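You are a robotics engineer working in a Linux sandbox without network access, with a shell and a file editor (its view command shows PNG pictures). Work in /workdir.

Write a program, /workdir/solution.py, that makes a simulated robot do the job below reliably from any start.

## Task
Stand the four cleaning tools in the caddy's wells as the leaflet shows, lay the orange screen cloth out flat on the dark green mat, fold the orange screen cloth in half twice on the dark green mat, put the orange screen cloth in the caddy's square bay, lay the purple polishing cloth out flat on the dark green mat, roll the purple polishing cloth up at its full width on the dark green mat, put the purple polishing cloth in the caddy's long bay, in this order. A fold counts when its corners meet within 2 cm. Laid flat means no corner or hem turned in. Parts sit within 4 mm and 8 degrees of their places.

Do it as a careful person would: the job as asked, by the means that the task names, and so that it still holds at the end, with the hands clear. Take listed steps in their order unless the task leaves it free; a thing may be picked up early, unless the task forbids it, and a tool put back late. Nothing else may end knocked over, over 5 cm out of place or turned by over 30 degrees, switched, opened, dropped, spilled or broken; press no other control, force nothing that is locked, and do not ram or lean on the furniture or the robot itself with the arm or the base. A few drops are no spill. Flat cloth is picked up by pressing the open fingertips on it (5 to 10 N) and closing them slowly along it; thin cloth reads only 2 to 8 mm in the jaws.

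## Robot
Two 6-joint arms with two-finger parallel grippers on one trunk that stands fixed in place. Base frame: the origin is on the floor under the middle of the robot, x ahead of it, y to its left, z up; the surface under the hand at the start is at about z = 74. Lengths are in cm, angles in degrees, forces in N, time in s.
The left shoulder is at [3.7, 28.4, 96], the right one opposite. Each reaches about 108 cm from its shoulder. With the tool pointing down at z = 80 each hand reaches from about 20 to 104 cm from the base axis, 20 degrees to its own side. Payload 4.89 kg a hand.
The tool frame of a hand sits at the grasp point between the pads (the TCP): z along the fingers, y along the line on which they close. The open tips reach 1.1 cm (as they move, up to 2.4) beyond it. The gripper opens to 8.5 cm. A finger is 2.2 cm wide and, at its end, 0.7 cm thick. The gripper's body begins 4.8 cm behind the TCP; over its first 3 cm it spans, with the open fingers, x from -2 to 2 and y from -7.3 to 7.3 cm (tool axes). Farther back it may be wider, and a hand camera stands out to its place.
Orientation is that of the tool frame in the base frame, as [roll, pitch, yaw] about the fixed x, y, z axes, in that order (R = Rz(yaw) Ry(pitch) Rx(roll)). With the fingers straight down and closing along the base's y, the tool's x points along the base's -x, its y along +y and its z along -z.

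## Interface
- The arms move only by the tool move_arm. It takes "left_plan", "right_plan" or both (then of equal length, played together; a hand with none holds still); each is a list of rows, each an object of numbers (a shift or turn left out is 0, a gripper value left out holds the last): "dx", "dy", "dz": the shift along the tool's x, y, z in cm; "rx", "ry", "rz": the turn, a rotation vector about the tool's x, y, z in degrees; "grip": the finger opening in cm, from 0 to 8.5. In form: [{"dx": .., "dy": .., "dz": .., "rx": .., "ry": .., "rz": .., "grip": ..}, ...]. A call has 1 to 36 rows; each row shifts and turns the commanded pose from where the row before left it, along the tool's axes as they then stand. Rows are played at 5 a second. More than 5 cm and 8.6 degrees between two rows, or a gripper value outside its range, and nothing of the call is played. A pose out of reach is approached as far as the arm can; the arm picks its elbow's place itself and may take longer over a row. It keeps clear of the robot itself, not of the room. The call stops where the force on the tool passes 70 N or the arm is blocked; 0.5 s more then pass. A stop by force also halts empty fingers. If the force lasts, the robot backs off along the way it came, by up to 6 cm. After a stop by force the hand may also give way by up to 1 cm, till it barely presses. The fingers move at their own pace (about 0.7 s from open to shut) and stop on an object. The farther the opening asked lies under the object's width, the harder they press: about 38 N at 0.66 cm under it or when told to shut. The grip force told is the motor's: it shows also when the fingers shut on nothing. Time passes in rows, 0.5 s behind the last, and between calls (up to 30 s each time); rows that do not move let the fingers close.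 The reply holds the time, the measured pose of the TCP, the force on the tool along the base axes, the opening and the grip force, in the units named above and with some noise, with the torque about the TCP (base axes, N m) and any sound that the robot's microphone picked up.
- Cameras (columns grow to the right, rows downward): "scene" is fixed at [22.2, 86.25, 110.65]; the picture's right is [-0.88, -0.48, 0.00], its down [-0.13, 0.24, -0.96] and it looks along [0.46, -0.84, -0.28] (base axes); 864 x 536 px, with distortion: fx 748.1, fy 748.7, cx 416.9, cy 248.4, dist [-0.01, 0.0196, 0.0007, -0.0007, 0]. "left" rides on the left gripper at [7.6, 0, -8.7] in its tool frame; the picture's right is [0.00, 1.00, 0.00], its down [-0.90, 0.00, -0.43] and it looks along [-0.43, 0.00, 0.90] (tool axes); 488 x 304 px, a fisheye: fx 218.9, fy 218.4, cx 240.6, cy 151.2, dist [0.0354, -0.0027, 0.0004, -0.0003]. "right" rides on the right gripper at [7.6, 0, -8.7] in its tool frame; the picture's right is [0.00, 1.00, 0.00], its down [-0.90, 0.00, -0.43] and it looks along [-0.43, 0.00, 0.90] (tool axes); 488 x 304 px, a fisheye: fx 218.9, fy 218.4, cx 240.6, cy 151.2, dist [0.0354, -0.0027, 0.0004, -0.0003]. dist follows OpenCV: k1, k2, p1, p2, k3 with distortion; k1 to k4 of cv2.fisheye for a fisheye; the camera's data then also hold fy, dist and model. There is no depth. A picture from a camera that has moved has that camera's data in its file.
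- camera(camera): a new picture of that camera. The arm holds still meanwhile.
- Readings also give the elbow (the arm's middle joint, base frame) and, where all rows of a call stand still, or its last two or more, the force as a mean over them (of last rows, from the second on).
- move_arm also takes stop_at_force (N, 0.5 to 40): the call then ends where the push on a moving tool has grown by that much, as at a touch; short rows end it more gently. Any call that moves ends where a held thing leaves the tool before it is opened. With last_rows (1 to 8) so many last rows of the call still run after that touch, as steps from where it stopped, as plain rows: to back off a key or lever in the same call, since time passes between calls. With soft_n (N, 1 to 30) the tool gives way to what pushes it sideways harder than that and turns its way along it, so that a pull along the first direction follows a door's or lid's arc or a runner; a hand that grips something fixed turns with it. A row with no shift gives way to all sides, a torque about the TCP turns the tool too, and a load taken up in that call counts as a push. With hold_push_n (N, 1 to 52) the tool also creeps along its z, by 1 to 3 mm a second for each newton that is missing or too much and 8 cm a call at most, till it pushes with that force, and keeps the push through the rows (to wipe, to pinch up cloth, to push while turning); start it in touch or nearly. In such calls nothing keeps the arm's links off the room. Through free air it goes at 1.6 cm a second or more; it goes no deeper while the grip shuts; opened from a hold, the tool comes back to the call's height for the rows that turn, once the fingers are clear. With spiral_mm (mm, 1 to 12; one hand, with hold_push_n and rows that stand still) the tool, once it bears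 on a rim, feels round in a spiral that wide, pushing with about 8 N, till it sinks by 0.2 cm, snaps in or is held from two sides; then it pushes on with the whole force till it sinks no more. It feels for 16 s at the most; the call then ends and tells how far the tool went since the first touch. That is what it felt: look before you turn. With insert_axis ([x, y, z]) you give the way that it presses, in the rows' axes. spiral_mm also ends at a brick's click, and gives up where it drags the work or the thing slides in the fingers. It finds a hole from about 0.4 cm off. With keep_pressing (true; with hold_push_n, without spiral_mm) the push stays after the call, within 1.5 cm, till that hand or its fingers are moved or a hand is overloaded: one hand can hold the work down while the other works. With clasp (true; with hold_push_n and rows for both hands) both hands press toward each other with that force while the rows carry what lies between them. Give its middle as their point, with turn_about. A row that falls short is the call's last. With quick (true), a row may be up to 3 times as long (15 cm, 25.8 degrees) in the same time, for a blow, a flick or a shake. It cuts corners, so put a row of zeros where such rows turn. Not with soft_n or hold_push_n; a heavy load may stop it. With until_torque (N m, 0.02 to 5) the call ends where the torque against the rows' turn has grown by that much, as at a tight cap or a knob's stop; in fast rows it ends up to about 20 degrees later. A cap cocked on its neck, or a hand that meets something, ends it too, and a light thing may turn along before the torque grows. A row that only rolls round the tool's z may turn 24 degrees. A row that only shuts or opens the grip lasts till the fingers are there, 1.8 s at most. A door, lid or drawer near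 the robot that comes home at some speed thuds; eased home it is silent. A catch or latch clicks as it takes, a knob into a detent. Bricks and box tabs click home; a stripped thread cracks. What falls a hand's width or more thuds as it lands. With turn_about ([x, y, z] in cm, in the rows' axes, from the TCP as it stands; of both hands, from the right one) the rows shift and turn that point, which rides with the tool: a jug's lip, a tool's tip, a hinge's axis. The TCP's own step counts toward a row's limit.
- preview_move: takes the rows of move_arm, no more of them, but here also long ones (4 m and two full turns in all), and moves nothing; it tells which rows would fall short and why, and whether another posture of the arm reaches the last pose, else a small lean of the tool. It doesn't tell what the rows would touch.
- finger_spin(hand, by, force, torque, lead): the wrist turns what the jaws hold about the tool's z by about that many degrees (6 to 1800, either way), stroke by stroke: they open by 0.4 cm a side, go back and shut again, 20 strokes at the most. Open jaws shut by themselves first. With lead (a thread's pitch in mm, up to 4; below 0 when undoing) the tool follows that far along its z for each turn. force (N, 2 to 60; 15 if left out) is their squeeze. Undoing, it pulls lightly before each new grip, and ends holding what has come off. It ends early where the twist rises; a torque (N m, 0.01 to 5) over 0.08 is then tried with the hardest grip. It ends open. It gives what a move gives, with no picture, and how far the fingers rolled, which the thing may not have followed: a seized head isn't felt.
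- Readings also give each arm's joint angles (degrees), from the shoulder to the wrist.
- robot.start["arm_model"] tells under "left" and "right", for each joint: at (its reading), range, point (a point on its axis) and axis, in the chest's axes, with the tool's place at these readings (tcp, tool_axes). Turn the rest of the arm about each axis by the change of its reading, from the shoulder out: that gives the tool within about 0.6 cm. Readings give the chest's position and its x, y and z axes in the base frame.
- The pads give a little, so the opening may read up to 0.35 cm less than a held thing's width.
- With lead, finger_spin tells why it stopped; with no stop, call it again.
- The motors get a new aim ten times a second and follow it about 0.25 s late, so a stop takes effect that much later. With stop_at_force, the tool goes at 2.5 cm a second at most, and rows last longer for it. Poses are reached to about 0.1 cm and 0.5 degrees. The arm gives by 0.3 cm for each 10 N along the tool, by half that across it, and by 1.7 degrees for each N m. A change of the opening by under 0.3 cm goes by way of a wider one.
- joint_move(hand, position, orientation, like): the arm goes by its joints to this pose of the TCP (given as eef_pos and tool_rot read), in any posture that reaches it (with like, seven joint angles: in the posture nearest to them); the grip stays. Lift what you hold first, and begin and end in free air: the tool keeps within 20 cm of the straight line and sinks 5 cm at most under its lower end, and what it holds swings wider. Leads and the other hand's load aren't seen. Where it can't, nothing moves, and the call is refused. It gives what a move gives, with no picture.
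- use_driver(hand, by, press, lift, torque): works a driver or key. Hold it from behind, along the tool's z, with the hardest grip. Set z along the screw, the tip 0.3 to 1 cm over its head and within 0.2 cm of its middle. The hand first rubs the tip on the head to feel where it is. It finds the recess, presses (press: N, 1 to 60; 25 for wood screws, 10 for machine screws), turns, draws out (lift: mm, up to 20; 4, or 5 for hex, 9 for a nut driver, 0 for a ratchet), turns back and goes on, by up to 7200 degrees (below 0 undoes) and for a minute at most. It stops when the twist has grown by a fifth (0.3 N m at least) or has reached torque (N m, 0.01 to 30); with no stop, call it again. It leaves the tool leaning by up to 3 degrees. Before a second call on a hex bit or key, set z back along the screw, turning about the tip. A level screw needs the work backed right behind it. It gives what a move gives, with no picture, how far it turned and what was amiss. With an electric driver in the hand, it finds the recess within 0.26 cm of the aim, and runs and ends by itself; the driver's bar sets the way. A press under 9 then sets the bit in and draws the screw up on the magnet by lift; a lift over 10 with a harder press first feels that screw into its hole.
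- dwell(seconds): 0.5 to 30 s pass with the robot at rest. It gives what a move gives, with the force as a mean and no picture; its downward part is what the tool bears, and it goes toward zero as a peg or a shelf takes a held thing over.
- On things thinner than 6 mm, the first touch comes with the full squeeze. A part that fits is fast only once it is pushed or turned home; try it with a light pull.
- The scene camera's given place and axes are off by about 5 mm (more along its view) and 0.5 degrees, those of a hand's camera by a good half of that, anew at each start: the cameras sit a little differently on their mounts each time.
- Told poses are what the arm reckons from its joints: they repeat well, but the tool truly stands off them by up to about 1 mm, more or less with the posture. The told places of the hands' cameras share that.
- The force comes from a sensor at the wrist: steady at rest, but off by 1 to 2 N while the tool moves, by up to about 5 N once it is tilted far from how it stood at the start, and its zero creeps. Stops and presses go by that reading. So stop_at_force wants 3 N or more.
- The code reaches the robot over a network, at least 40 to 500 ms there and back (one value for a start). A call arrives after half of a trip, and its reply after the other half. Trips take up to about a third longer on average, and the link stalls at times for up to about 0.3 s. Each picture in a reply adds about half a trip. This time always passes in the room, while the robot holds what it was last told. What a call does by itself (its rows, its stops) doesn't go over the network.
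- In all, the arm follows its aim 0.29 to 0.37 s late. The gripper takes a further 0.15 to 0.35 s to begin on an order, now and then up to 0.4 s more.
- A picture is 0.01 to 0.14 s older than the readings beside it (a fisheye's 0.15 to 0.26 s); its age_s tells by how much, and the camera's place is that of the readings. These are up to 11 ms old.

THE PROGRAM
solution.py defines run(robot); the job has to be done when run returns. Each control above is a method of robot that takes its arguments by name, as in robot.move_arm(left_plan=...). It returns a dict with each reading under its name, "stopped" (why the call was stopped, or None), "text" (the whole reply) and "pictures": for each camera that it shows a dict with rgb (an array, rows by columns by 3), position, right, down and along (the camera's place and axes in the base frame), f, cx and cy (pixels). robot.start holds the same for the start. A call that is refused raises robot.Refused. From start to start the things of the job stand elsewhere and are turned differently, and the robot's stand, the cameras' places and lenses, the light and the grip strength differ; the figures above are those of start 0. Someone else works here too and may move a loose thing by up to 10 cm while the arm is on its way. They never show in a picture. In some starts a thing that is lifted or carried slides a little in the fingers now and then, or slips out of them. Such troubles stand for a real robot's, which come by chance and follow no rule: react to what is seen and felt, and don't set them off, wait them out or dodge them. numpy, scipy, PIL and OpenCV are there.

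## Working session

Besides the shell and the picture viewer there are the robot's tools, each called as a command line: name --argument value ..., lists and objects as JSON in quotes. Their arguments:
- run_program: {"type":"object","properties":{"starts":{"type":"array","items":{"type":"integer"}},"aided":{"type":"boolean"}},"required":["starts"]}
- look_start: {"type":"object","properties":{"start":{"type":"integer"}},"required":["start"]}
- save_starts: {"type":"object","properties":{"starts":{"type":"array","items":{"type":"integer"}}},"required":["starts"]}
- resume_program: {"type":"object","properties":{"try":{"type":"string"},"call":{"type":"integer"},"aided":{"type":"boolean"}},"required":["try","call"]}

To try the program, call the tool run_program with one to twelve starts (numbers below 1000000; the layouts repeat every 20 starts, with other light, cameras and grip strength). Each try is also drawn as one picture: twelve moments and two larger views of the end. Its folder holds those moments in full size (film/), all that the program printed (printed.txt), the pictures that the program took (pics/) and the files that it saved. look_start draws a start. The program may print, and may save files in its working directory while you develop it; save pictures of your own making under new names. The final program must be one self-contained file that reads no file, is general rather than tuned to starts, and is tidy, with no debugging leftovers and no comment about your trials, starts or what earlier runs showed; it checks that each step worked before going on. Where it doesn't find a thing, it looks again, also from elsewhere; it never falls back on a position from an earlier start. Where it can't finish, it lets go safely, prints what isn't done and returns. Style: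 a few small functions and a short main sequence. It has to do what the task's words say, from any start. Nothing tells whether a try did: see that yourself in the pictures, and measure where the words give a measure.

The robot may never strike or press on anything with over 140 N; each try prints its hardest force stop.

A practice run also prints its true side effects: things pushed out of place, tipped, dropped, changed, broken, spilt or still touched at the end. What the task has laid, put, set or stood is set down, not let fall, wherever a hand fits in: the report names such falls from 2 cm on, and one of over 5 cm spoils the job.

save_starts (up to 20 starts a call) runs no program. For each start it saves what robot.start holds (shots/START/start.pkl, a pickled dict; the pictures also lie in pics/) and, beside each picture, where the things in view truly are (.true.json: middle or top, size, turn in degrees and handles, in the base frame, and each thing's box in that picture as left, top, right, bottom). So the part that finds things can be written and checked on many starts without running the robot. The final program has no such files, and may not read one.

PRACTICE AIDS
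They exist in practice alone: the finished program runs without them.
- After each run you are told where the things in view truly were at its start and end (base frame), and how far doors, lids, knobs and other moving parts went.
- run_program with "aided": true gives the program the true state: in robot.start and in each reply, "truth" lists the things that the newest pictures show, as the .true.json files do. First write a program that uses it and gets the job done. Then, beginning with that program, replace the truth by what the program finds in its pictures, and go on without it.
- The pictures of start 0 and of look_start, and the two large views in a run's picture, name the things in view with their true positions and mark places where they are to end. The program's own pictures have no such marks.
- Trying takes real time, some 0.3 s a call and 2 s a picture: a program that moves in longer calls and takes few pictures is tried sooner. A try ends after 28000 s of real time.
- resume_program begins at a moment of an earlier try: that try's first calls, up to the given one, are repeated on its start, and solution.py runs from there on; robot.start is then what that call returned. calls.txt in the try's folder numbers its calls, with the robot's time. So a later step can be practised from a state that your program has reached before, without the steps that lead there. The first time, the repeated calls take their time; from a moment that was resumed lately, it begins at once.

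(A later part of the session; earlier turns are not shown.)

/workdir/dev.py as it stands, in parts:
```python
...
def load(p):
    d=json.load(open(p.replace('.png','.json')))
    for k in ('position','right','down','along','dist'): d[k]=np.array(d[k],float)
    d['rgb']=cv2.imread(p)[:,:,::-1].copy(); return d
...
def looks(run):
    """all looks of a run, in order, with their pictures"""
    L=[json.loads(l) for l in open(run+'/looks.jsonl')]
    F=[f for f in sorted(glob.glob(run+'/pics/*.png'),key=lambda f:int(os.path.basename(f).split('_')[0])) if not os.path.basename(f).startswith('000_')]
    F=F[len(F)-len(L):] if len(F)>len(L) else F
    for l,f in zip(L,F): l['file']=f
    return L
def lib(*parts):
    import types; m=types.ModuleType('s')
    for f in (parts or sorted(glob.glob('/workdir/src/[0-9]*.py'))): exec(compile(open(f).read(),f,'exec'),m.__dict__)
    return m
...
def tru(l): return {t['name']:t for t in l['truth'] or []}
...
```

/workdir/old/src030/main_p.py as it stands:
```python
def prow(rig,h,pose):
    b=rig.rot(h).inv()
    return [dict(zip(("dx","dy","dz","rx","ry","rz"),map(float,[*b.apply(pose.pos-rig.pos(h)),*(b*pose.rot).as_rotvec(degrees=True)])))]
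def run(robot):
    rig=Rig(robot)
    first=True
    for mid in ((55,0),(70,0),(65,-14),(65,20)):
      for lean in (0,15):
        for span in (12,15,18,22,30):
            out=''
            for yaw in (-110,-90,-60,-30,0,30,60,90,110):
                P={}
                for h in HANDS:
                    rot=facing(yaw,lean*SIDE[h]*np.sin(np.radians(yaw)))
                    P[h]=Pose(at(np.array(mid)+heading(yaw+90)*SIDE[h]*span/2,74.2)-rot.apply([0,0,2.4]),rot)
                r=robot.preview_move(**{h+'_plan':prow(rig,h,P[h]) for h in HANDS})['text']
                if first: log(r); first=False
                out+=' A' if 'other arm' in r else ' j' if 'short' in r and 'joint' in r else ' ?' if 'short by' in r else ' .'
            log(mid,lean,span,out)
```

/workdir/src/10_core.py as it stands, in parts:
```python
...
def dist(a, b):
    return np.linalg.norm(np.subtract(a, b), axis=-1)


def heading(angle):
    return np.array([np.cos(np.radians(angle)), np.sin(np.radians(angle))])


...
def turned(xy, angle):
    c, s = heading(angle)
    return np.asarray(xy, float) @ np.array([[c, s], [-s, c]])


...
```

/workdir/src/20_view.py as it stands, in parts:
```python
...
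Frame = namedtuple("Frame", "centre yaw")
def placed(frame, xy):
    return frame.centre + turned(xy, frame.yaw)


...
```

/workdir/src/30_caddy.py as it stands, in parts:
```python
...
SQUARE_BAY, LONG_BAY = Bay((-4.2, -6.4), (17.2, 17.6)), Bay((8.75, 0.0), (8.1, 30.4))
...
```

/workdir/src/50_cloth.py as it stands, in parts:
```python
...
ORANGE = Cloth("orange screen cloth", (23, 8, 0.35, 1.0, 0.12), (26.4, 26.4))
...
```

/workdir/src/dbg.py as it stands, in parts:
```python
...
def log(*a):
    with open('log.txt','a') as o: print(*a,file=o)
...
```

View /workdir/v/a.png

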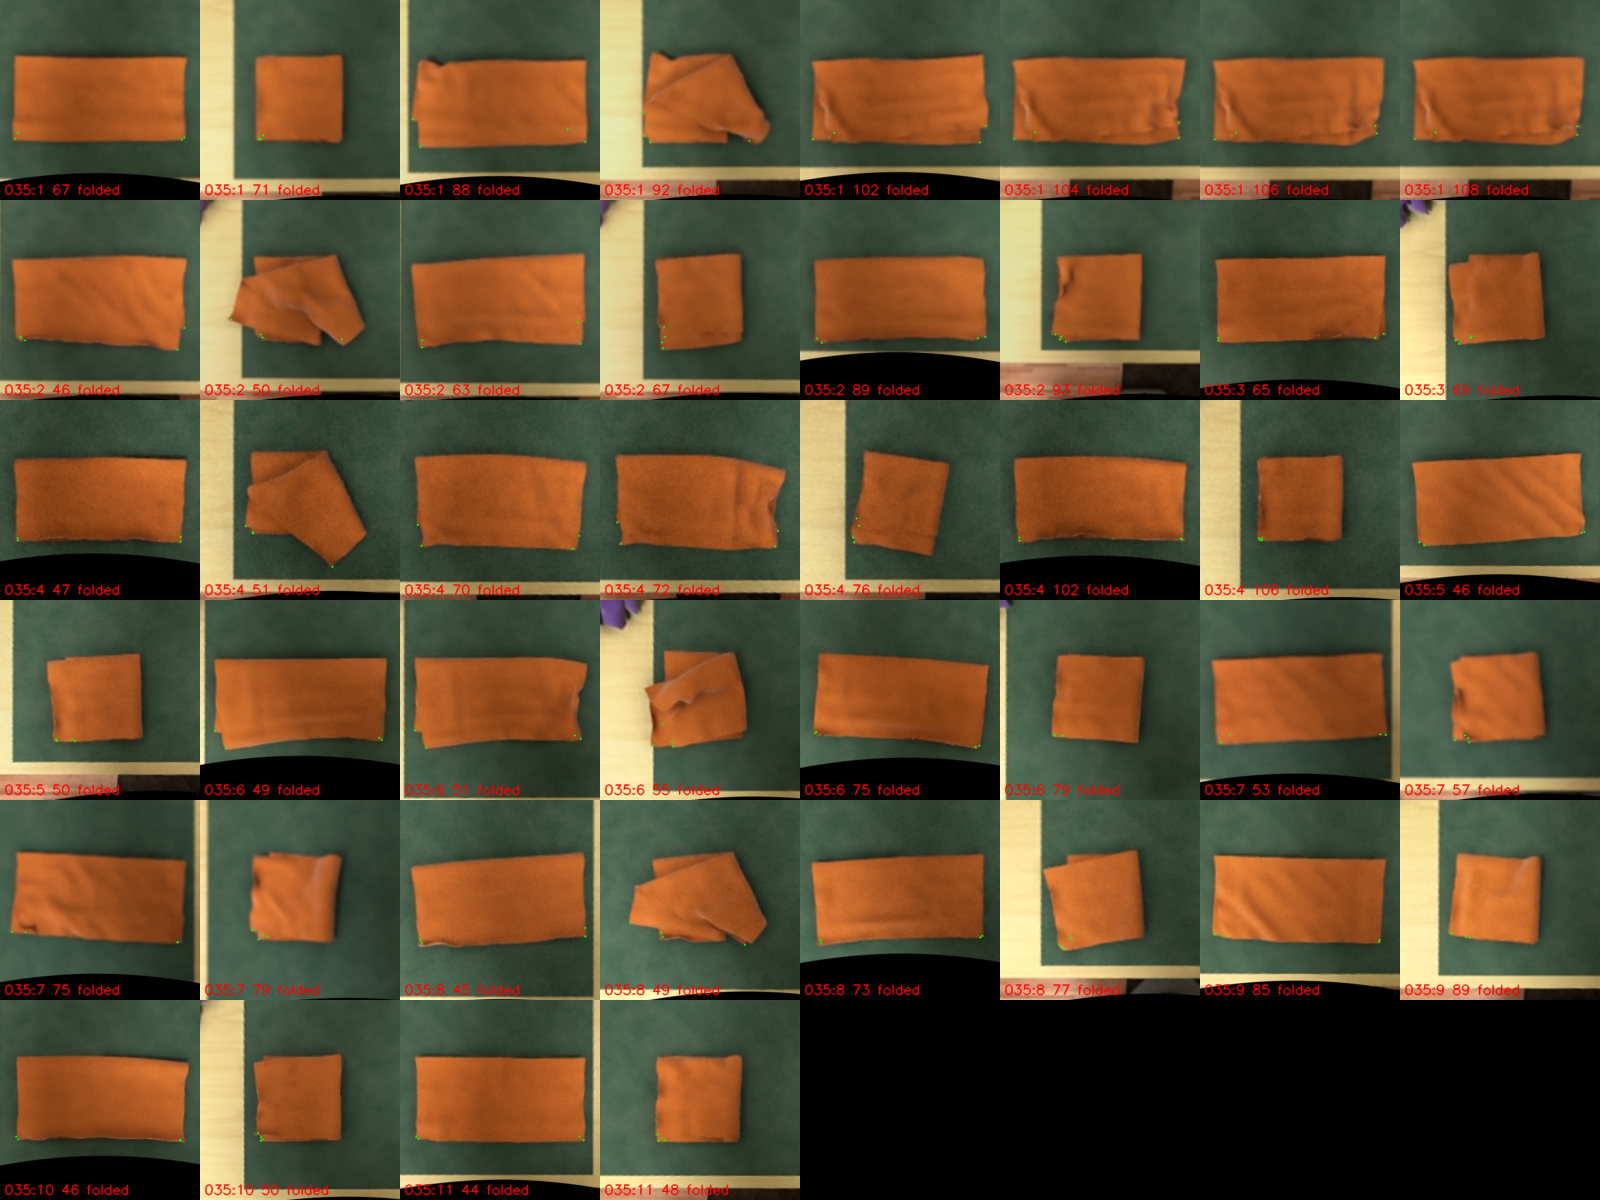

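```bash
cd /workdir; ls old old/src030; grep -n "def stow" -A32 old/src030/70_fold.py | head -70; cat src/main_r.py src/main_q.py src/main_p.py; ls runs | sed 's/_.*//' | uniq -c | tr '\n' ' '
```

```text
old:
src028
src030

old/src030:
10_core.py
20_view.py
30_caddy.py
40_tools.py
50_cloth.py
60_flat.py
70_fold.py
base0.py
dbg.py
main_f.py
main_p.py
main_t.py
state.py
176:def stow_packet(rig, points, caddy, mat):
177-    """Takes the folded cloth by its four corners, so that they stay together, and lays it in the square bay."""
178-    box = np.roll(box_of(points), -VAR['loose'], 0)
179-    out, turns = unit(box[0] - box[2]), (45, 135, -135, -45)
180-    if VAR['stow'] in 'XY':
181-        grip = Grip(box.mean(0), wrap(bearing(box[1] - box[0]) + 90 * (VAR['stow'] == 'Y') + 30, 180) - 30)
182-        if pinch(rig, {"right": grip}, OPEN):
183-            peek(rig, ORANGE, 'clamp', ["right"])  #DEV
184-            if lift_in(rig, grip, caddy, SQUARE_BAY, (0, 90, 180, 270)):
185-                slide_fingers(rig, ["right"], (0, 0), OPEN, 5)
186-                lift_off(rig, ["right"])
187-        put_down(rig, ["right"], mat)
188-    else:
189-        if VAR['stow'] == 'S':
190-            grip, opening, way, back = Grip(box[0] - out * 3.2, wrap(bearing(out), 180)), 7, (0, 0), 15.8
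191-        elif VAR['stow'] == 'D':
192-            grip, opening, way, back = Grip(box[0] - out * 2.5, wrap(bearing(out) + 90, 180)), 6, out, 14
193-        else:
194-            out, turns = outward(box[[3, 0]]), (0, 90, 180, 270)
195-            grip, opening, way, back = Grip(box[[3, 0]].mean(0) - out * 1.5, wrap(bearing(out) + 90, 180)), 4.6, out, 10.2
196-        half = 9.5 if back > 12 else 6.9
197-        if pinch(rig, {"right": grip}, opening, way):
198-            peek(rig, ORANGE, 'clamp', ["right"])  #DEV
199-            start, end = -half - 0.5, back - half
200-            path = ((start, back + 16, -15), (start, back + 1, -15), (start + 0.3 * back, 0.85 * back, -20), (end - 0.25 * back, 0.4 * back, -15), (end, 0.8, 0))
201-            side = rig.rot("right").inv().apply(at(way, 0))
202-            if trail_in(rig, grip, out, path, caddy, SQUARE_BAY, turns):
203-                slide_fingers(rig, ["right"], rig.rot("right").apply(side)[:2], opening - 0.8, 4)
204-                lift_off(rig, ["right"])
205-        put_down(rig, ["right"], mat)
206-    snap(rig, ORANGE, 'set')  #DEV
207-    points = in_bay(rig, ORANGE, caddy, SQUARE_BAY, mat)
208-    return points is not None and folded_to(points, (HALF, HALF), 2.0)
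--
211:def stow_roll(rig, points, caddy, mat):
212-    """Takes the roll near one end and lays it along the long bay."""
213-    box = box_of(points)
214-    out, ahead = unit(box[0] - box[1]), VAR['ahead']
215-    grip, back = Grip(box.mean(0) + out * ahead, bearing(out)), 12.4 + ahead
216-    if not ahead:
217-        touch(rig, {"right": grip}, OPEN)
218-        slide_fingers(rig, ["right"], (0, 0), VAR['gentle'], 4)
219-        snap(rig, PURPLE, 'clamp')  #DEV
220-        lift_in(rig, grip, caddy, LONG_BAY, (90, -90))
221-    elif pinch(rig, {"right": grip}, OPEN):
222-        snap(rig, PURPLE, 'clamp')  #DEV
223-        path = ((-9, back + 15, -20), (-9, back + 1, -20), (-4, 0.8 * back, -20), (ahead - 3, 0.35 * back, -15), (ahead + 0.5, 0.8, 0))
224-        trail_in(rig, grip, out, path, caddy, LONG_BAY, (90, -90))
225-    withdraw(rig, ["right"], 5, mat)
226-    snap(rig, PURPLE, 'set')  #DEV
227-    points = in_bay(rig, PURPLE, caddy, LONG_BAY, mat)
228-    return points is not None and np.ptp(points[:, 1]) > PURPLE.size[1] - 2.5
229-
230-
def main(robot):
    rig,mat,caddy=resume(robot,11); FOLD_SLACK[0]=9; rig.cloth=ORANGE.name
    P=spot_cloth(rig.look('left'),ORANGE,mat)[0]
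    VAR.update(hem=3.2,dig=2.5,short=0.5)
    P=fold_twice(rig,P,mat,1); B=box_of(P); out=unit(B[2]-B[3])
    pat(rig,'left',B[2]+unit(B[1]-B[2])*4.5-out*1.0,out); snap(rig,ORANGE,'pat')
    pat(rig,'left',B[2]+unit(B[1]-B[2])*1.1-out*1.0,out); snap(rig,ORANGE,'pat')
    P=find_cloth(rig,ORANGE,mat,middle_of(P)); say(rig,'ACT','patted',tfold(rig))
    park(rig,'left',mat)
    say(rig,'STOWED',stow_packet(rig,P,caddy,mat),tfold(rig))
def main(robot):
    rig,mat,caddy=resume(robot,11); rig.cloth=ORANGE.name
    P=spot_cloth(rig.look('left'),ORANGE,mat)[0]; B=box_of(P)
    for op,f,dx,yaw in ((1.8,7,2.6,0),(2.4,7,3.2,35),(3.0,3,2.6,90),(2.4,7,3.4,90),(2.4,3,2.6,0),(3.0,7,3,-35),(3.0,7,3,0)):
        g={'left':Grip(B[2]+[dx,-3.2],yaw),'right':Grip(B[3]+[dx+.6,3.8],yaw)}
        touch(rig,g,op)
        if slide_fingers(rig,g,(0,0),0,f): slide_fingers(rig,g,(0,0),0,f)
        w=[rig.width(h) for h in HANDS]
        for _ in range(2):
            if not rig.move({h:tips_at(h,*x) for h,x in raised(g,4.5).items()},8): break
        snap(rig,ORANGE,f'{op}/{f}/{yaw}'); say(rig,w)
        rig.move({h:tips_at(h,*x) for h,x in raised(g,.5).items()},8)
        if slide_fingers(rig,g,(0,0),op+.3,4): slide_fingers(rig,g,(0,0),op+.3,4)
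        lift_off(rig,g,3)
def main(robot):
    rig=Rig(robot)
    mat,views=survey(rig); park(rig,'right',mat)
    k=int(abs(robot.start['left_eef_pos'][0])*100)
    def rows(v):
        back=rig.rot('left').inv(); X,Z=np.array([1.,0,0]),UP
        def r(d,t=0): return dict(zip(('dx','dy','dz','rx','ry','rz'),map(float,[*back.apply(d),*back.apply([0,t,0])])))
        two=[1,-1,-1,1]*3; one=[.5]+[-1,1]*5+[-.5]
        return {'H2':[r(X*12*s) for s in two],'H1':[r(X*14.9*s) for s in one],'V1':[r(Z*14.9*s) for s in [1,-1]*6],
                'V2':[r(Z*12*s) for s in [1,1,-1,-1]*3],'W':[r(X*14.9*s,-25*s) for s in one]}[v]
    for j,(c,near) in enumerate(((ORANGE,(-7,33)),(PURPLE,(16,32)))):
        P=find_cloth(rig,c,mat,mat.centre+near); home=P.mean(0)
        tip=max(P[::3],key=lambda p:dist(p,P.mean(0))-out_of_reach('left',p)); say(rig,'ACT','open')
        g,_=take_tip(rig,'left',P,tip,mat)
        if not g: continue
        top=Grip(at((50,mat.centre[1]+25),TABLE+np.hypot(*c.size)+2),0)
        carry(rig,[{'left':Grip(at(g.place,TABLE+30),g.yaw)},{'left':top}]); snap(rig,c,'hang')
        V=['H2','V1','W','V2','H1']
        for v in np.roll(V,(k+2*j)%5):
            t=rig.state['clock']; rig.play({'left':rows(v)+[{}]*3},quick=True); say(rig,'took',v,rig.state['clock']-t); snap(rig,c,v)
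        if j==0: carry(rig,[{'left':Grip(at(home,TABLE+35),0)},{'left':Grip(at(home,TABLE+4),0)}]); rig.grip('left',5,1); lift_off(rig,['left'])
      1 002       4 003       6 004       6 005       4 006       4 007       4 008       1 009       5 010       5 011       5 012       6 013       1 014       1 015       1 016       1 017       1 018       1 019       1 020       1 021       1 022       1 023       1 024       1 025       1 026       1 027      12 028       1 029      12 030       8 031       1 032       1 033       1 034      12 035 
```

```bash
cd /workdir; grep -h -B6 "ACT bay" runs/0[12]*/log.txt runs/03[0-4]*/log.txt | grep -v TXT | grep "pinched\|ACT bay\|ACT folded" | sed 's/\/[0-9]* p/ p/; s/, /,/g' | cut -c1-150 | tail -50; sed -n 1,40p src/30_caddy.py
```

```text
[653s p11] ACT folded [15.13,14.74] [1.73,0.72,1.18,0.99] TF [0.6 0.9 3.2 3.7 4.  4.6] top 1.6
[669s p11] pinched [0.36] [0.32]
[696s p15] ACT bay [7.78,7.84] TF [1.1 1.8 3.8 4.  5.3 5.6] top 4.0
[689s p58] pinched [0.84] [0.27]
[716s p62] ACT bay [8.47,8.93] TF [0.5 0.9 1.  3.9 4.4 4.4] top 3.6
[1448s p111] ACT bay [5.68,11.51] TF [0.5 0.9 1.  3.9 4.4 4.4] top 3.5
[599s p61] ACT folded [14.43,14.06] [1.19,1.03,1.28,0.38] TF [0.2 1.8 1.8 1.9 2.  2.7] top 2.3
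[613s p61] pinched [0.32] [0.33]
[638s p65] ACT bay [8.2,8.08] TF [0.8 4.1 5.5 5.9 9.  9.2] top 5.9
[468s p51] ACT folded [14.19,13.96] [0.78,0.56,0.38,0.42] TF [1.  1.8 2.  2.1 2.1 2.3] top 1.7
[487s p51] pinched [0.45] [0.36]
[512s p55] ACT bay [7.83,8.45] TF [1.9 2.1 3.8 4.  5.1 5.5] top 3.2
[1385s p114] ACT bay [3.9,10.15] TF [1.9 2.1 3.8 4.  5.1 5.5] top 3.2
[731s p70] pinched [5.05] [17.82]
[740s p72] ACT bay [30.83,36.64] TF [2.3 2.5 5.9 6.8 7.5 8.8] top 7.5
[1403s p118] ACT bay [4.34,11.99] TF [1.8 2.4 3.5 5.  5.3 7. ] top 5.5
[431s p50] ACT folded [14.47,14.92] [1.25,1.46,1.19,1.24] TF [1.  1.1 1.8 1.8 2.2 2.7] top 3.3
[444s p50] pinched [0.28] [0.43]
[468s p54] ACT bay [8.53,12.33] TF [ 2.   2.9 12.4 14.2 15.3 17.1] top 5.3
[626s p58] pinched [0.56] [0.31]
[652s p62] ACT bay [8.41,8.79] TF [1.3 2.8 2.9 4.3 4.4 5.5] top 3.7
[674s p58] pinched [0.65] [0.41]
[701s p62] ACT bay [9.28,8.75] TF [0.8 2.9 3.  4.2 7.  7. ] top 3.3
[621s p62] ACT folded [15.29,14.38] [3.06,2.78,1.78,1.19] TF [0.5 0.6 1.1 3.6 4.1 4.5] top 3.0
[636s p62] pinched [0.32] [0.39]
[661s p66] ACT bay [8.54,8.78] TF [1.8 3.2 3.8 4.  5.2 5.4] top 4.3
[782s p65] pinched [0.84] [0.38]
[806s p69] ACT bay [7.22,8.67] TF [1.4 1.7 5.3 5.7 6.3 6.9] top 4.6
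[1513s p119] ACT bay [28.06,43.54] TF [ 3.3  3.6  4.6  7.3  7.9 11.2] top 8.1
[494s p66] pinched [0.4] [0.36]
[521s p72] ACT bay [7.78,8.6] TF [2.3 3.1 4.2 4.4 4.6 4.9] top 2.8
[538s p73] pinched [0.89] [0.52]
[560s p79] ACT bay [7.15,6.43] TF [1.  2.5 3.5 3.5 3.6 5.7] top 4.0
[572s p80] pinched [0.49] [0.38]
[604s p86] ACT bay [11.15,9.04] TF [ 2.4  3.9  6.3 14.  17.6 19.9] top 4.2
[1022s p124] ACT bay [6.54,10.03] TF [ 2.4  3.9  6.3 14.  17.6 19.9] top 4.2
[856s p78] ACT bay [8.82,11.93] TF [ 3.5  7.   7.5 12.2 16.4 18.5] top 5.5
[875s p79] pinched [0.77] [0.54]
[905s p84] ACT bay [6.35,12.7] TF [ 3.5  7.   7.5 12.2 16.4 18.5] top 5.5
[925s p85] pinched [0.79] [0.12]
[960s p90] ACT bay [3.95,13.15] TF [ 3.5  7.   7.5 12.2 16.4 18.5] top 5.5
[941s p82] pinched [1.19] [0.58]
[979s p88] ACT bay [5.82,7.92] TF [1.5 2.6 3.1 4.3 4.4 5.7] top 4.5
[1076s p96] ACT bay [4.1,12.46] TF [ 1.9  8.7 10.4 11.5 18.6 20.4] top 5.4
[495s p15] ACT bay [9.07,7.25] TF [0.8 2.3 2.4 2.5 3.  4. ] top 3.7
[515s p18] ACT bay [8.68,7.59] TF [1.  1.  1.  1.4 1.5 1.8] top 3.7
# ---------------------------------------------------------------- finding the caddy and the tools

CADDY_SIZE = np.array([25.9, 30.7])         # over the middles of its rims
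RIM, WELL_RIM, FLOOR = TABLE + 2.7, TABLE + 3.4, TABLE + 0.4
DIVIDERS = [((4.55, -14.5), (4.55, 14.5)), ((-12.2, 2.55), (3.8, 2.55))]
Bay = namedtuple("Bay", "middle size")
SQUARE_BAY, LONG_BAY = Bay((-4.2, -6.4), (17.2, 17.6)), Bay((8.75, 0.0), (8.1, 30.4))

# A tool's parts are turned shapes: a colour and (height, radius) pairs. It is held at the height hold.
Tool = namedtuple("Tool", "name colour parts hold width well")
TOOLS = [                                   # in the leaflet's order, with the wells that it shows
    Tool("swab tube", (218, 18, 0.3, 1.0, 0.2),
         [("white", [(0, 1.25), (7, 1.25)]), ("own", [(7, 1.32), (8.3, 1.32), (8.5, 1.15)])],
         7.3, 2.65, (-6.2, 5.4)),
    Tool("screen cleaner bottle", (179, 17, 0.35, 1.0, 0.18),
         [("own", [(0, 1.55), (0.4, 1.75), (3.6, 1.75)]), ("white", [(3.6, 1.77), (7.8, 1.77)]),
          ("own", [(7.8, 1.75), (8.3, 1.7), (9.2, 1.05), (9.5, 1.0)]), ("white", [(9.5, 1.1), (12.4, 1.1)])],
         8.3, 3.5, (-10.0, 12.4)),
    Tool("keyboard brush", (47, 6, 0.6, 1.0, 0.25),
         [("own", [(0, 0.8), (0.3, 0.87), (7.2, 0.87)]), ("metal", [(7.2, 0.87), (8.7, 0.87)]),
          ("dark", [(8.7, 0.9), (11.4, 1.18), (12.1, 0.8)])],
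         10.8, 2.3, (2.0, 5.4)),
    Tool("air blower", (10, 7, 0.6, 1.0, 0.15),
         [("own", [(0, 1.5), (0.7, 1.9), (2, 2.2), (3.5, 2.28), (5, 2.15), (6.3, 1.85), (7.4, 1.35), (8, 0.8)]),
          ("dark", [(8, 0.62), (12.6, 0.3)])],
         8.2, 3.9, (-2.0, 11.8)),
]
Stance = namedtuple("Stance", "foot axis")


def climb(score, start, steps, rounds=6):
    """The arguments near start for which score is highest, and that score."""
    best, steps = np.array(start, float), np.array(steps, float)
    top = score(best)
    for _ in range(rounds):
        for _ in range(8):
            before = top
            for step in np.vstack([np.diag(steps), -np.diag(steps)]):
                value = score(best + step)
                if value > top:
```

```bash
cd /workdir; cat > ly.py <<'E'
import sys,re
from dev import *
S=lib()
# ly.py RUN : corners by layer relative to the bottom corner, through fold 1, fold 2, pats and bay
for run in sorted(glob.glob(f'runs/{sys.argv[1]}_*'),key=lambda d:int(d.split('start')[1])):
  A={}
  for m in re.finditer(r'p(\d+)\] (?:(?:ACT|SNAP) (\S+)|(FLAT))',open(run+'/log.txt').read()): A[int(m[1])-1]=m[2] or m[3]
  order=None
  for l in looks(run):
    t=tru(l).get(S.ORANGE.name); tag=A.get(l['n'])
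    if not t or l['cloth']!=S.ORANGE.name: continue
    K=np.array(t['own_corners'])
    if tag=='FLAT':
        c=K.mean(0); order=[int(np.argmax((K-c)[:,:2]@d)) for d in ((-1,1),(1,1),(1,-1),(-1,-1))]; print('--',run[-7:],l['n']); NL=K[order[0]]
    if order and tag in sys.argv[2].split(','):
        K=K[order]; f=lambda v:'('+','.join(f'{x:.1f}' for x in v)+')'
        if S.dist(K[0],K[2])>20: print('  ',tag,'L',f(K[1]-K[0]),'R',f(K[2]-K[3]))
        else: print('  ',tag,'moved',f(K[0]-NL) if tag!='bay' else '',*[f(K[i]-K[0]) for i in (1,2,3)])
E
python3 ly.py 035 folded,set
```

```text
-- _start1 66
   folded L (0.9,-0.5,-0.8) R (0.3,-0.4,0.0)
   set moved (3.3,0.4,0.8) (0.7,-0.3,-1.0) (0.4,-0.6,0.7) (0.2,0.0,0.2)
   folded moved (3.3,0.5,0.2) (0.6,-0.4,-0.4) (0.1,0.2,0.6) (0.0,0.3,0.2)
-- _start1 87
   folded L (4.4,1.2,0.1) R (2.0,2.8,-0.4)
   set moved (0.9,0.7,0.0) (4.5,1.2,0.0) (0.2,-16.9,1.2) (0.7,-0.2,0.8)
   folded moved (0.8,0.7,0.0) (4.7,1.2,0.0) (0.2,-15.9,1.0) (1.0,0.9,0.6)
-- _start1 101
   folded L (-1.0,3.4,-1.0) R (-2.6,1.0,0.2)
   set L (-1.0,3.4,-1.1) R (-2.5,0.0,-0.3)
   folded L (-1.0,3.4,-1.1) R (-2.5,0.0,-0.3)
   set L (-1.0,3.4,-1.1) R (-1.2,-0.2,-1.8)
   folded L (-1.0,3.4,-1.1) R (-1.2,-0.2,-1.8)
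   set L (-1.0,3.4,-1.1) R (-1.4,0.0,-1.8)
   folded L (-1.0,3.4,-1.1) R (-1.4,0.0,-1.8)
-- _start2 43
   set L (0.8,-0.7,-1.1) R (-0.1,0.7,0.2)
   folded L (-0.6,-0.7,0.2) R (-3.4,1.0,-0.1)
   set moved (-1.8,0.6,-1.6) (-0.6,-0.5,0.0) (0.4,0.5,2.3) (-0.8,-17.5,0.0)
   folded moved (-1.8,0.6,-1.6) (-0.5,-0.2,0.0) (2.4,4.8,1.1) (-0.8,-12.9,0.0)
-- _start2 60
   set L (2.0,-0.3,1.9) R (-1.1,-0.6,-0.5)
   folded L (-1.1,0.0,0.7) R (-3.5,-0.5,-0.2)
   set moved (-1.2,-0.1,-0.1) (-0.8,0.3,0.3) (-1.7,0.0,1.6) (1.8,-0.8,1.1)
   folded moved (-1.2,-0.1,-0.2) (-0.9,0.5,0.2) (-1.9,0.3,1.1) (1.6,0.2,0.6)
-- _start2 87
   set L (1.9,0.7,1.7) R (0.0,1.6,0.4)
   folded L (0.7,0.7,1.1) R (-0.3,1.2,0.3)
   set moved (0.0,-0.3,0.0) (0.4,1.0,0.6) (1.1,0.4,1.7) (1.3,0.0,2.0)
   folded moved (0.0,-0.2,0.0) (0.4,0.9,0.4) (0.8,0.7,1.1) (1.2,1.6,1.5)
-- _start3 64
   folded L (0.4,0.0,-0.5) R (0.7,-1.3,-0.2)
   set moved (3.3,-0.2,-0.1) (0.4,0.0,-0.1) (0.1,-0.4,2.2) (0.1,0.2,0.1)
   folded moved (3.3,-0.1,0.0) (0.3,-0.1,-0.2) (-0.4,2.4,-0.2) (-0.9,1.9,-0.2)
-- _start4 45
   set L (1.8,-0.1,1.7) R (0.0,0.2,1.3)
   folded L (0.3,0.0,1.0) R (-0.8,0.1,0.4)
   set moved (-0.6,0.2,-0.1) (0.4,0.1,0.9) (1.6,-0.2,1.0) (-3.6,-17.7,0.2)
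   folded moved (-0.6,0.2,-0.1) (0.2,0.1,0.3) (1.2,1.2,0.2) (-5.3,-12.7,0.2)
-- _start4 67
   set L (-2.0,-0.8,1.7) R (2.7,1.6,2.2)
   folded L (-3.4,-0.6,1.1) R (-2.0,1.0,1.3)
   set L (-3.4,-0.6,1.1) R (-2.4,0.4,0.6)
   folded L (-3.4,-0.6,1.1) R (-2.4,0.4,0.6)
   set moved (1.1,0.6,-0.9) (-3.6,-0.4,0.9) (-3.0,-0.7,1.1) (-0.8,-1.5,1.5)
   folded moved (1.6,1.7,-0.9) (-3.8,0.4,0.1) (-3.0,0.5,0.1) (-1.2,-0.4,0.8)
-- _start4 100
   set L (0.4,-0.1,1.4) R (1.9,0.1,1.9)
   folded L (-0.5,-0.1,0.8) R (0.1,0.2,1.3)
   set moved (0.0,0.1,0.0) (-0.3,0.2,0.3) (0.3,0.5,0.9) (0.2,-0.8,2.8)
   folded moved (0.0,0.1,0.0) (-0.3,0.3,0.3) (-0.1,0.5,0.4) (-0.3,0.0,1.3)
-- _start5 45
   folded L (0.5,0.8,-0.1) R (0.2,-0.4,-0.1)
   set moved (2.9,-0.4,0.0) (0.4,0.7,0.0) (1.0,0.9,1.8) (0.6,1.4,1.3)
   folded moved (3.0,-0.2,0.0) (0.3,0.5,0.0) (0.0,2.9,1.0) (0.3,3.0,0.8)
-- _start6 47
   set L (-2.0,-1.7,0.5) R (0.1,-0.5,0.2)
   folded L (-2.8,-1.8,0.1) R (-0.3,-0.4,0.1)
   set L (-2.8,-1.9,0.2) R (-0.5,-1.0,-0.1)
   folded L (-2.8,-1.9,0.2) R (-0.5,-1.0,-0.1)
   set moved (0.9,0.3,0.0) (-2.9,-1.5,0.0) (-2.8,1.1,1.4) (-3.0,-1.5,0.3)
   folded moved (0.9,0.3,0.0) (-2.9,-1.5,0.0) (-3.5,1.5,0.8) (-3.6,-1.7,0.2)
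-- _start6 73
   set L (1.4,-0.8,2.2) R (0.7,0.4,1.2)
   folded L (0.2,-0.2,1.5) R (-0.1,0.5,0.5)
   set moved (-1.1,-0.2,0.0) (0.0,0.1,0.7) (-0.2,0.0,1.9) (0.2,-0.7,2.3)
   folded moved (-1.1,-0.1,0.0) (-0.1,0.1,0.3) (-0.1,1.2,0.6) (0.1,1.3,0.8)
-- _start7 52
   folded L (1.3,-1.4,-0.9) R (0.1,0.9,-0.9)
   set moved (2.9,-0.5,0.0) (1.1,0.7,0.0) (1.6,-2.2,2.1) (1.0,2.1,0.0)
   folded moved (2.9,-0.4,0.0) (1.1,0.6,0.0) (0.7,0.1,2.0) (0.3,2.3,0.0)
-- _start7 74
   folded L (0.1,2.2,-0.9) R (-0.1,0.1,-1.1)
   set moved (3.3,0.9,-0.9) (0.2,1.2,0.0) (0.8,-0.1,1.0) (-0.1,1.4,0.1)
   folded moved (3.2,1.3,-1.0) (0.3,0.8,0.1) (1.0,2.6,-0.1) (-0.4,1.5,-0.1)
-- _start8 42
   set L (1.8,-0.1,1.9) R (0.8,0.5,1.4)
   folded L (-0.6,-0.3,1.5) R (-1.3,0.0,0.7)
   set moved (-1.6,-0.3,0.0) (-0.9,-0.4,1.4) (-0.8,-0.2,1.8) (-1.8,-17.7,0.0)
   folded moved (-1.6,-0.3,0.0) (-0.6,-0.2,1.6) (1.6,5.0,0.2) (-1.9,-13.4,0.0)
-- _start8 71
   set L (0.6,0.3,0.9) R (-0.1,0.0,0.2)
   folded L (-0.4,-0.1,0.9) R (-0.2,0.3,0.0)
   set moved (-1.2,0.2,-0.5) (-0.4,-0.1,0.3) (-0.4,0.8,1.1) (-0.1,0.1,1.3)
   folded moved (-1.2,0.2,-0.7) (-0.4,0.0,0.2) (-1.4,1.8,0.3) (-2.0,1.1,0.4)
-- _start9 84
   folded L (0.2,1.4,-0.6) R (0.3,-0.1,-0.6)
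   set moved (3.5,0.3,0.2) (0.0,0.9,-0.5) (0.7,0.1,1.6) (0.6,1.4,1.0)
   folded moved (3.4,0.6,0.0) (0.1,0.6,-0.3) (0.7,2.9,0.4) (0.6,2.9,-0.3)
-- start10 44
   set L (-0.1,-0.4,0.6) R (1.4,-0.2,2.0)
   folded L (-0.4,-0.3,0.3) R (-0.1,-0.2,1.2)
   set moved (0.3,0.2,0.0) (-0.2,-0.2,0.3) (0.0,-0.1,0.4) (1.6,-1.6,2.4)
   folded moved (0.3,0.2,0.0) (-0.3,-0.2,0.3) (-0.6,0.1,0.4) (0.7,0.5,1.9)
-- start11 43
   folded L (0.3,0.3,-0.1) R (0.7,0.7,-0.1)
   set moved (3.1,-0.3,0.2) (0.4,0.4,-0.2) (1.3,-0.8,1.6) (-0.1,0.7,1.1)
   folded moved (3.1,-0.3,0.2) (0.4,0.4,-0.2) (0.9,1.1,0.6) (-0.1,1.0,0.2)
```

```bash
cd /workdir; cat > lb.py <<'E'
import sys,re
from dev import *
S=lib()
# lb.py RUN : corner offsets by layer (across, along-out-of-packet, z) on the mat, hanging, in the bay
f=lambda v:'('+','.join(f'{x:.1f}' for x in v)+')'
for run in sorted(glob.glob(f'runs/{sys.argv[1]}_*'),key=lambda d:int(d.split('start')[1])):
  A={}
  for m in re.finditer(r'p(\d+)\] (?:(?:ACT|SNAP) (\S+)|(FLAT))',open(run+'/log.txt').read()): A[int(m[1])-1]=m[2] or m[3]
  for l in looks(run):
    t=tru(l).get(S.ORANGE.name); tag=A.get(l['n'])
    if not t or l['cloth']!=S.ORANGE.name: continue
    K=np.array(t['own_corners'])
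    if tag=='FLAT': c=K.mean(0); order=[int(np.argmax((K-c)[:,:2]@d)) for d in ((-1,1),(1,1),(1,-1),(-1,-1))]
    if tag=='folded': M=K[order]
    if tag=='over': H=K[order]
    if tag=='bay':
        cad=S.Frame(*pickle.load(open(run+'/state.pkl','rb'))[2]); mid=S.placed(cad,S.SQUARE_BAY.middle)
        yaw=min((cad.yaw+t for t in (0,90,180,270)),key=lambda a:S.heading(a)@(H.mean(0)[:2]-mid))+90
        loc=lambda K:np.c_[S.turned(K[:,:2]-mid,-yaw),K[:,2]]
        H,B=loc(H),loc(K[order])
        print(run[-7:],l['n'],'mat',*map(f,M[1:]-M[0]),'| hang',f(H[0]-[0,11,101.4]),*map(f,H[1:]-H[0]),'| bay',f(B[0]-[0,0,74.4]),*map(f,B[1:]-B[0]))
E
python3 lb.py 035;  H=45 python3 al.py 035_start1,035_start2,035_start3,035_start4,035_start5,035_start6,035_start7,035_start8,035_start9,035_start10,035_start11 160 10 over
```

```text
_start1 74 mat (0.6,-0.4,-0.4) (0.1,0.2,0.6) (0.0,0.3,0.2) | hang (1.7,-6.8,-21.1) (-6.1,5.2,8.6) (-7.3,7.8,10.3) (5.2,7.4,0.5) | bay (2.2,3.9,0.1) (-6.3,2.2,0.3) (-8.4,0.6,0.6) (3.3,8.0,0.9)
_start2 70 mat (-0.9,0.5,0.2) (-1.9,0.3,1.1) (1.6,0.2,0.6) | hang (-8.0,1.8,-10.5) (16.0,-3.8,-11.9) (7.9,3.4,-10.8) (5.3,-2.7,-0.1) | bay (-7.1,5.4,0.7) (19.2,3.6,1.5) (5.5,9.1,-1.0) (5.4,0.5,-0.2)
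_start2 96 mat (0.4,0.9,0.4) (0.8,0.7,1.1) (1.2,1.6,1.5) | hang (-4.3,1.0,-12.9) (4.7,-4.1,-8.8) (8.2,6.8,-6.6) (-0.2,3.2,1.4) | bay (-3.2,9.5,0.1) (3.3,-1.1,0.4) (5.4,3.1,-0.4) (-2.6,-1.3,0.4)
_start3 72 mat (0.3,-0.1,-0.2) (-0.4,2.4,-0.2) (-0.9,1.9,-0.2) | hang (-5.4,-1.4,-10.1) (0.5,-0.8,-0.3) (-2.2,2.9,0.2) (-1.4,1.1,-1.1) | bay (-5.1,3.6,0.1) (-0.0,-1.5,0.0) (-3.2,1.1,0.0) (-2.3,2.3,0.0)
_start4 79 mat (-3.8,0.4,0.1) (-3.0,0.5,0.1) (-1.2,-0.4,0.8) | hang (-4.1,0.1,-12.0) (-4.5,0.3,2.0) (-2.5,1.3,1.4) (-0.8,2.0,2.7) | bay (-3.7,5.8,0.9) (-4.9,-2.1,-0.2) (-2.7,-1.1,-0.5) (-0.9,-1.8,0.1)
_start4 109 mat (-0.3,0.3,0.3) (-0.1,0.5,0.4) (-0.3,0.0,1.3) | hang (-3.3,-1.9,-12.4) (3.5,-3.5,-9.2) (9.6,3.6,-7.8) (-3.9,1.2,2.5) | bay (-3.1,7.2,0.1) (3.2,-1.3,0.0) (10.8,2.6,2.1) (-4.2,-2.2,0.2)
_start5 53 mat (0.3,0.5,0.0) (0.0,2.9,1.0) (0.3,3.0,0.8) | hang (-5.8,-0.6,-10.4) (0.1,-0.1,-0.8) (-0.9,3.2,0.0) (-0.9,2.5,-1.3) | bay (-5.7,3.3,0.1) (0.9,-2.8,0.0) (-1.4,1.9,0.4) (-1.3,2.8,1.0)
_start6 58 mat (-2.9,-1.5,0.0) (-3.5,1.5,0.8) (-3.6,-1.7,0.2) | hang (-3.5,-1.7,-12.7) (-3.1,1.7,2.0) (-3.1,3.3,-0.8) (-4.3,3.3,3.9) | bay (-3.9,7.1,0.1) (-3.2,-2.1,0.0) (-3.1,0.9,1.1) (-4.6,-3.8,0.0)
_start6 82 mat (-0.1,0.1,0.3) (-0.1,1.2,0.6) (0.1,1.3,0.8) | hang (-6.1,-2.9,-10.8) (-0.6,3.3,0.6) (-0.0,3.3,-0.3) (0.3,4.4,0.1) | bay (-7.5,4.6,0.2) (0.7,-0.3,0.5) (1.4,1.0,0.7) (1.6,0.9,0.9)
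_start7 60 mat (1.1,0.6,0.0) (0.7,0.1,2.0) (0.3,2.3,0.0) | hang (7.9,-2.1,-20.9) (-13.4,-2.3,10.2) (-11.2,4.1,9.8) (-9.4,7.6,0.8) | bay (9.2,11.2,-0.3) (-17.5,-5.8,0.4) (-13.5,-4.7,1.5) (-9.7,3.8,0.2)
_start7 82 mat (0.3,0.8,0.1) (1.0,2.6,-0.1) (-0.4,1.5,-0.1) | hang (-5.4,-0.0,-9.2) (-0.8,-2.7,-1.5) (0.1,1.4,-1.7) (-0.2,-0.5,-1.2) | bay (-5.5,2.4,0.2) (-0.6,-0.5,0.4) (0.3,3.5,0.3) (-0.5,2.6,-0.1)
_start8 80 mat (-0.4,0.0,0.2) (-1.4,1.8,0.3) (-2.0,1.1,0.4) | hang (-5.3,-3.2,-11.0) (-0.4,2.6,-0.5) (1.1,3.3,-3.4) (0.3,3.0,-1.6) | bay (-5.1,2.7,1.1) (-0.7,3.0,0.1) (0.3,5.8,-0.5) (-0.9,3.9,-0.3)
_start9 92 mat (0.1,0.6,-0.3) (0.7,2.9,0.4) (0.6,2.9,-0.3) | hang (-5.4,-1.0,-10.6) (0.1,-1.1,-0.6) (-0.2,1.8,-0.1) (-0.6,1.9,-1.1) | bay (-5.0,-2.3,0.3) (0.4,-1.3,-0.2) (-1.3,5.2,0.2) (-1.1,6.7,0.2)
start10 53 mat (-0.3,-0.2,0.3) (-0.6,0.1,0.4) (0.7,0.5,1.9) | hang (-6.8,-0.6,-12.0) (-0.2,1.0,-0.1) (1.1,1.4,0.3) (1.7,4.1,1.2) | bay (-6.8,6.2,0.2) (0.2,0.5,0.3) (1.3,0.3,0.5) (2.1,0.0,2.2)
start11 51 mat (0.4,0.4,-0.2) (0.9,1.1,0.6) (-0.1,1.0,0.2) | hang (-6.6,-1.2,-10.2) (1.0,-1.6,-1.8) (-1.5,2.8,1.7) (-0.3,2.6,-0.3) | bay (-7.5,4.0,0.1) (1.1,1.6,0.0) (-0.4,-0.4,0.7) (0.1,0.8,0.4)
```

View /workdir/v/a.png

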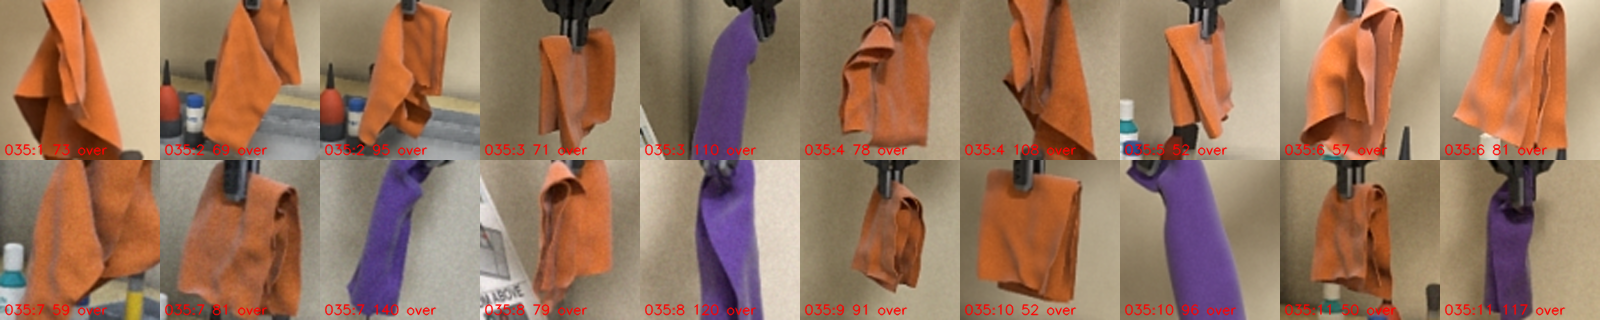

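```bash
cd /workdir; ls -d runs/03[2-4]*; grep -v "TXT" runs/032*/log.txt | sed 's/\/[0-9]* p/ p/; s/, /,/g' | cut -c1-170; echo; grep -v "TXT" runs/033*/log.txt | sed 's/\/[0-9]* p/ p/; s/, /,/g' | cut -c1-170
```

```text
runs/032_start11
runs/033_start11
runs/034_start11
[438s p1] pinched [0.33] [0.17]
[439s p2] SNAP pinch [[60.1,15.9,74.1],[59.9,15.5,74.4],[60.5,-7.6,77.7],[61.3,-9.7,74.1]] 77.7 [0.33,8.48]
[439s p3] PEEK pinch
[445s p4] SNAP low [[60.1,15.9,74.2],[59.9,15.7,74.3],[60.2,15.8,76.2],[61.4,11.3,76.3]] 77.2 [0.26,8.48]
[445s p5] PEEK low
[450s p6] SNAP set [[60.1,16.2,74.1],[60.0,16.0,74.3],[59.7,16.3,74.8],[60.1,14.9,77.1]] 77.1 [3.0,8.48]
[454s p7] ACT folded [14.05,14.05] [0.5,0.93,0.68,0.48] TF [0.3 0.7 0.8 2.7 3.  3.3] top 3.1
[468s p7] pinched [0.33] [0.55]
[469s p8] SNAP clamp [[59.6,15.7,74.1],[59.6,15.5,74.3],[59.1,15.7,74.4],[59.3,14.6,76.5]] 77.1 [8.51,0.33]
[469s p9] PEEK clamp
[473s p10] SNAP up [[60.0,9.5,87.7],[60.9,10.5,87.1],[60.9,11.6,86.9],[60.9,13.5,89.2]] 101.2 [8.51,0.33]
[482s p11] SNAP over [[76.2,-22.3,74.1],[78.2,-21.9,74.1],[79.0,-21.4,74.1],[80.4,-20.3,76.1]] 85.6 [8.51,0.33]
[486s p12] SNAP low [[75.2,-23.2,74.6],[76.8,-23.6,76.1],[77.1,-23.5,76.8],[76.0,-25.4,77.7]] 77.9 [8.51,0.33]
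[486s p13] PEEK low
[492s p14] SNAP set [[75.2,-23.2,74.5],[76.8,-23.6,76.1],[77.1,-23.5,76.8],[76.0,-25.4,77.7]] 77.7 [8.51,3.99]
[495s p15] ACT bay [9.07,7.25] TF [0.8 2.3 2.4 2.5 3.  4. ] top 3.7
[495s p15] STOWED True TF [0.8 2.3 2.4 2.5 3.  4. ] top 3.7

[437s p1] pinched [0.92] [0.17]
[438s p2] SNAP pinch [[60.0,15.9,74.1],[59.9,15.6,74.4],[61.7,-7.5,77.7],[60.6,-9.7,74.1]] 77.7 [0.92,8.48]
[438s p3] PEEK pinch
[445s p4] SNAP low [[60.0,15.9,74.1],[59.9,15.7,74.2],[60.3,16.1,75.5],[61.9,11.7,77.5]] 77.5 [0.89,8.48]
[445s p5] PEEK low
[450s p6] SNAP set [[60.0,16.4,74.1],[60.0,16.2,74.3],[60.0,16.5,74.8],[59.9,15.1,76.8]] 76.8 [2.97,8.48]
[453s p7] ACT folded [13.95,14.03] [0.44,0.79,0.76,0.57] TF [0.3 0.6 0.7 2.4 2.7 3. ] top 2.8
[462s p8] SNAP pat [[60.0,16.4,74.1],[59.9,16.2,74.2],[59.5,17.3,74.1],[59.2,17.3,75.5]] 75.9 [1.49,8.48]
[470s p9] SNAP pat [[60.0,16.4,74.1],[59.9,16.2,74.2],[59.4,17.3,74.1],[59.1,17.3,75.0]] 75.9 [1.49,8.48]
[474s p10] ACT patted TF [0.2 0.9 1.1 1.2 1.6 1.6] top 1.9
[487s p10] pinched [0.43] [0.34]
[488s p11] SNAP clamp [[60.0,16.0,74.1],[59.9,15.9,74.2],[59.3,17.0,74.1],[59.1,17.0,74.9]] 76.6 [8.51,0.43]
[488s p12] PEEK clamp
[492s p13] SNAP up [[62.3,11.4,89.8],[62.1,11.8,90.1],[61.3,12.8,89.5],[61.1,14.3,90.2]] 103.1 [8.51,0.4]
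[502s p14] SNAP over [[78.3,-23.7,76.5],[78.3,-23.5,76.6],[77.9,-22.6,75.7],[78.3,-22.1,76.2]] 88.0 [8.51,0.4]
[506s p15] SNAP low [[75.0,-26.7,74.5],[75.9,-27.0,74.6],[75.1,-25.7,74.5],[75.1,-25.8,75.5]] 77.6 [8.51,0.4]
[506s p16] PEEK low
[511s p17] SNAP set [[75.0,-26.7,74.5],[75.9,-27.0,74.6],[75.1,-25.7,74.5],[75.1,-25.7,75.5]] 77.7 [8.51,3.0]
[515s p18] ACT bay [8.68,7.59] TF [1.  1.  1.  1.4 1.5 1.8] top 3.7
[515s p18] STOWED True TF [1.  1.  1.  1.4 1.5 1.8] top 3.7
```

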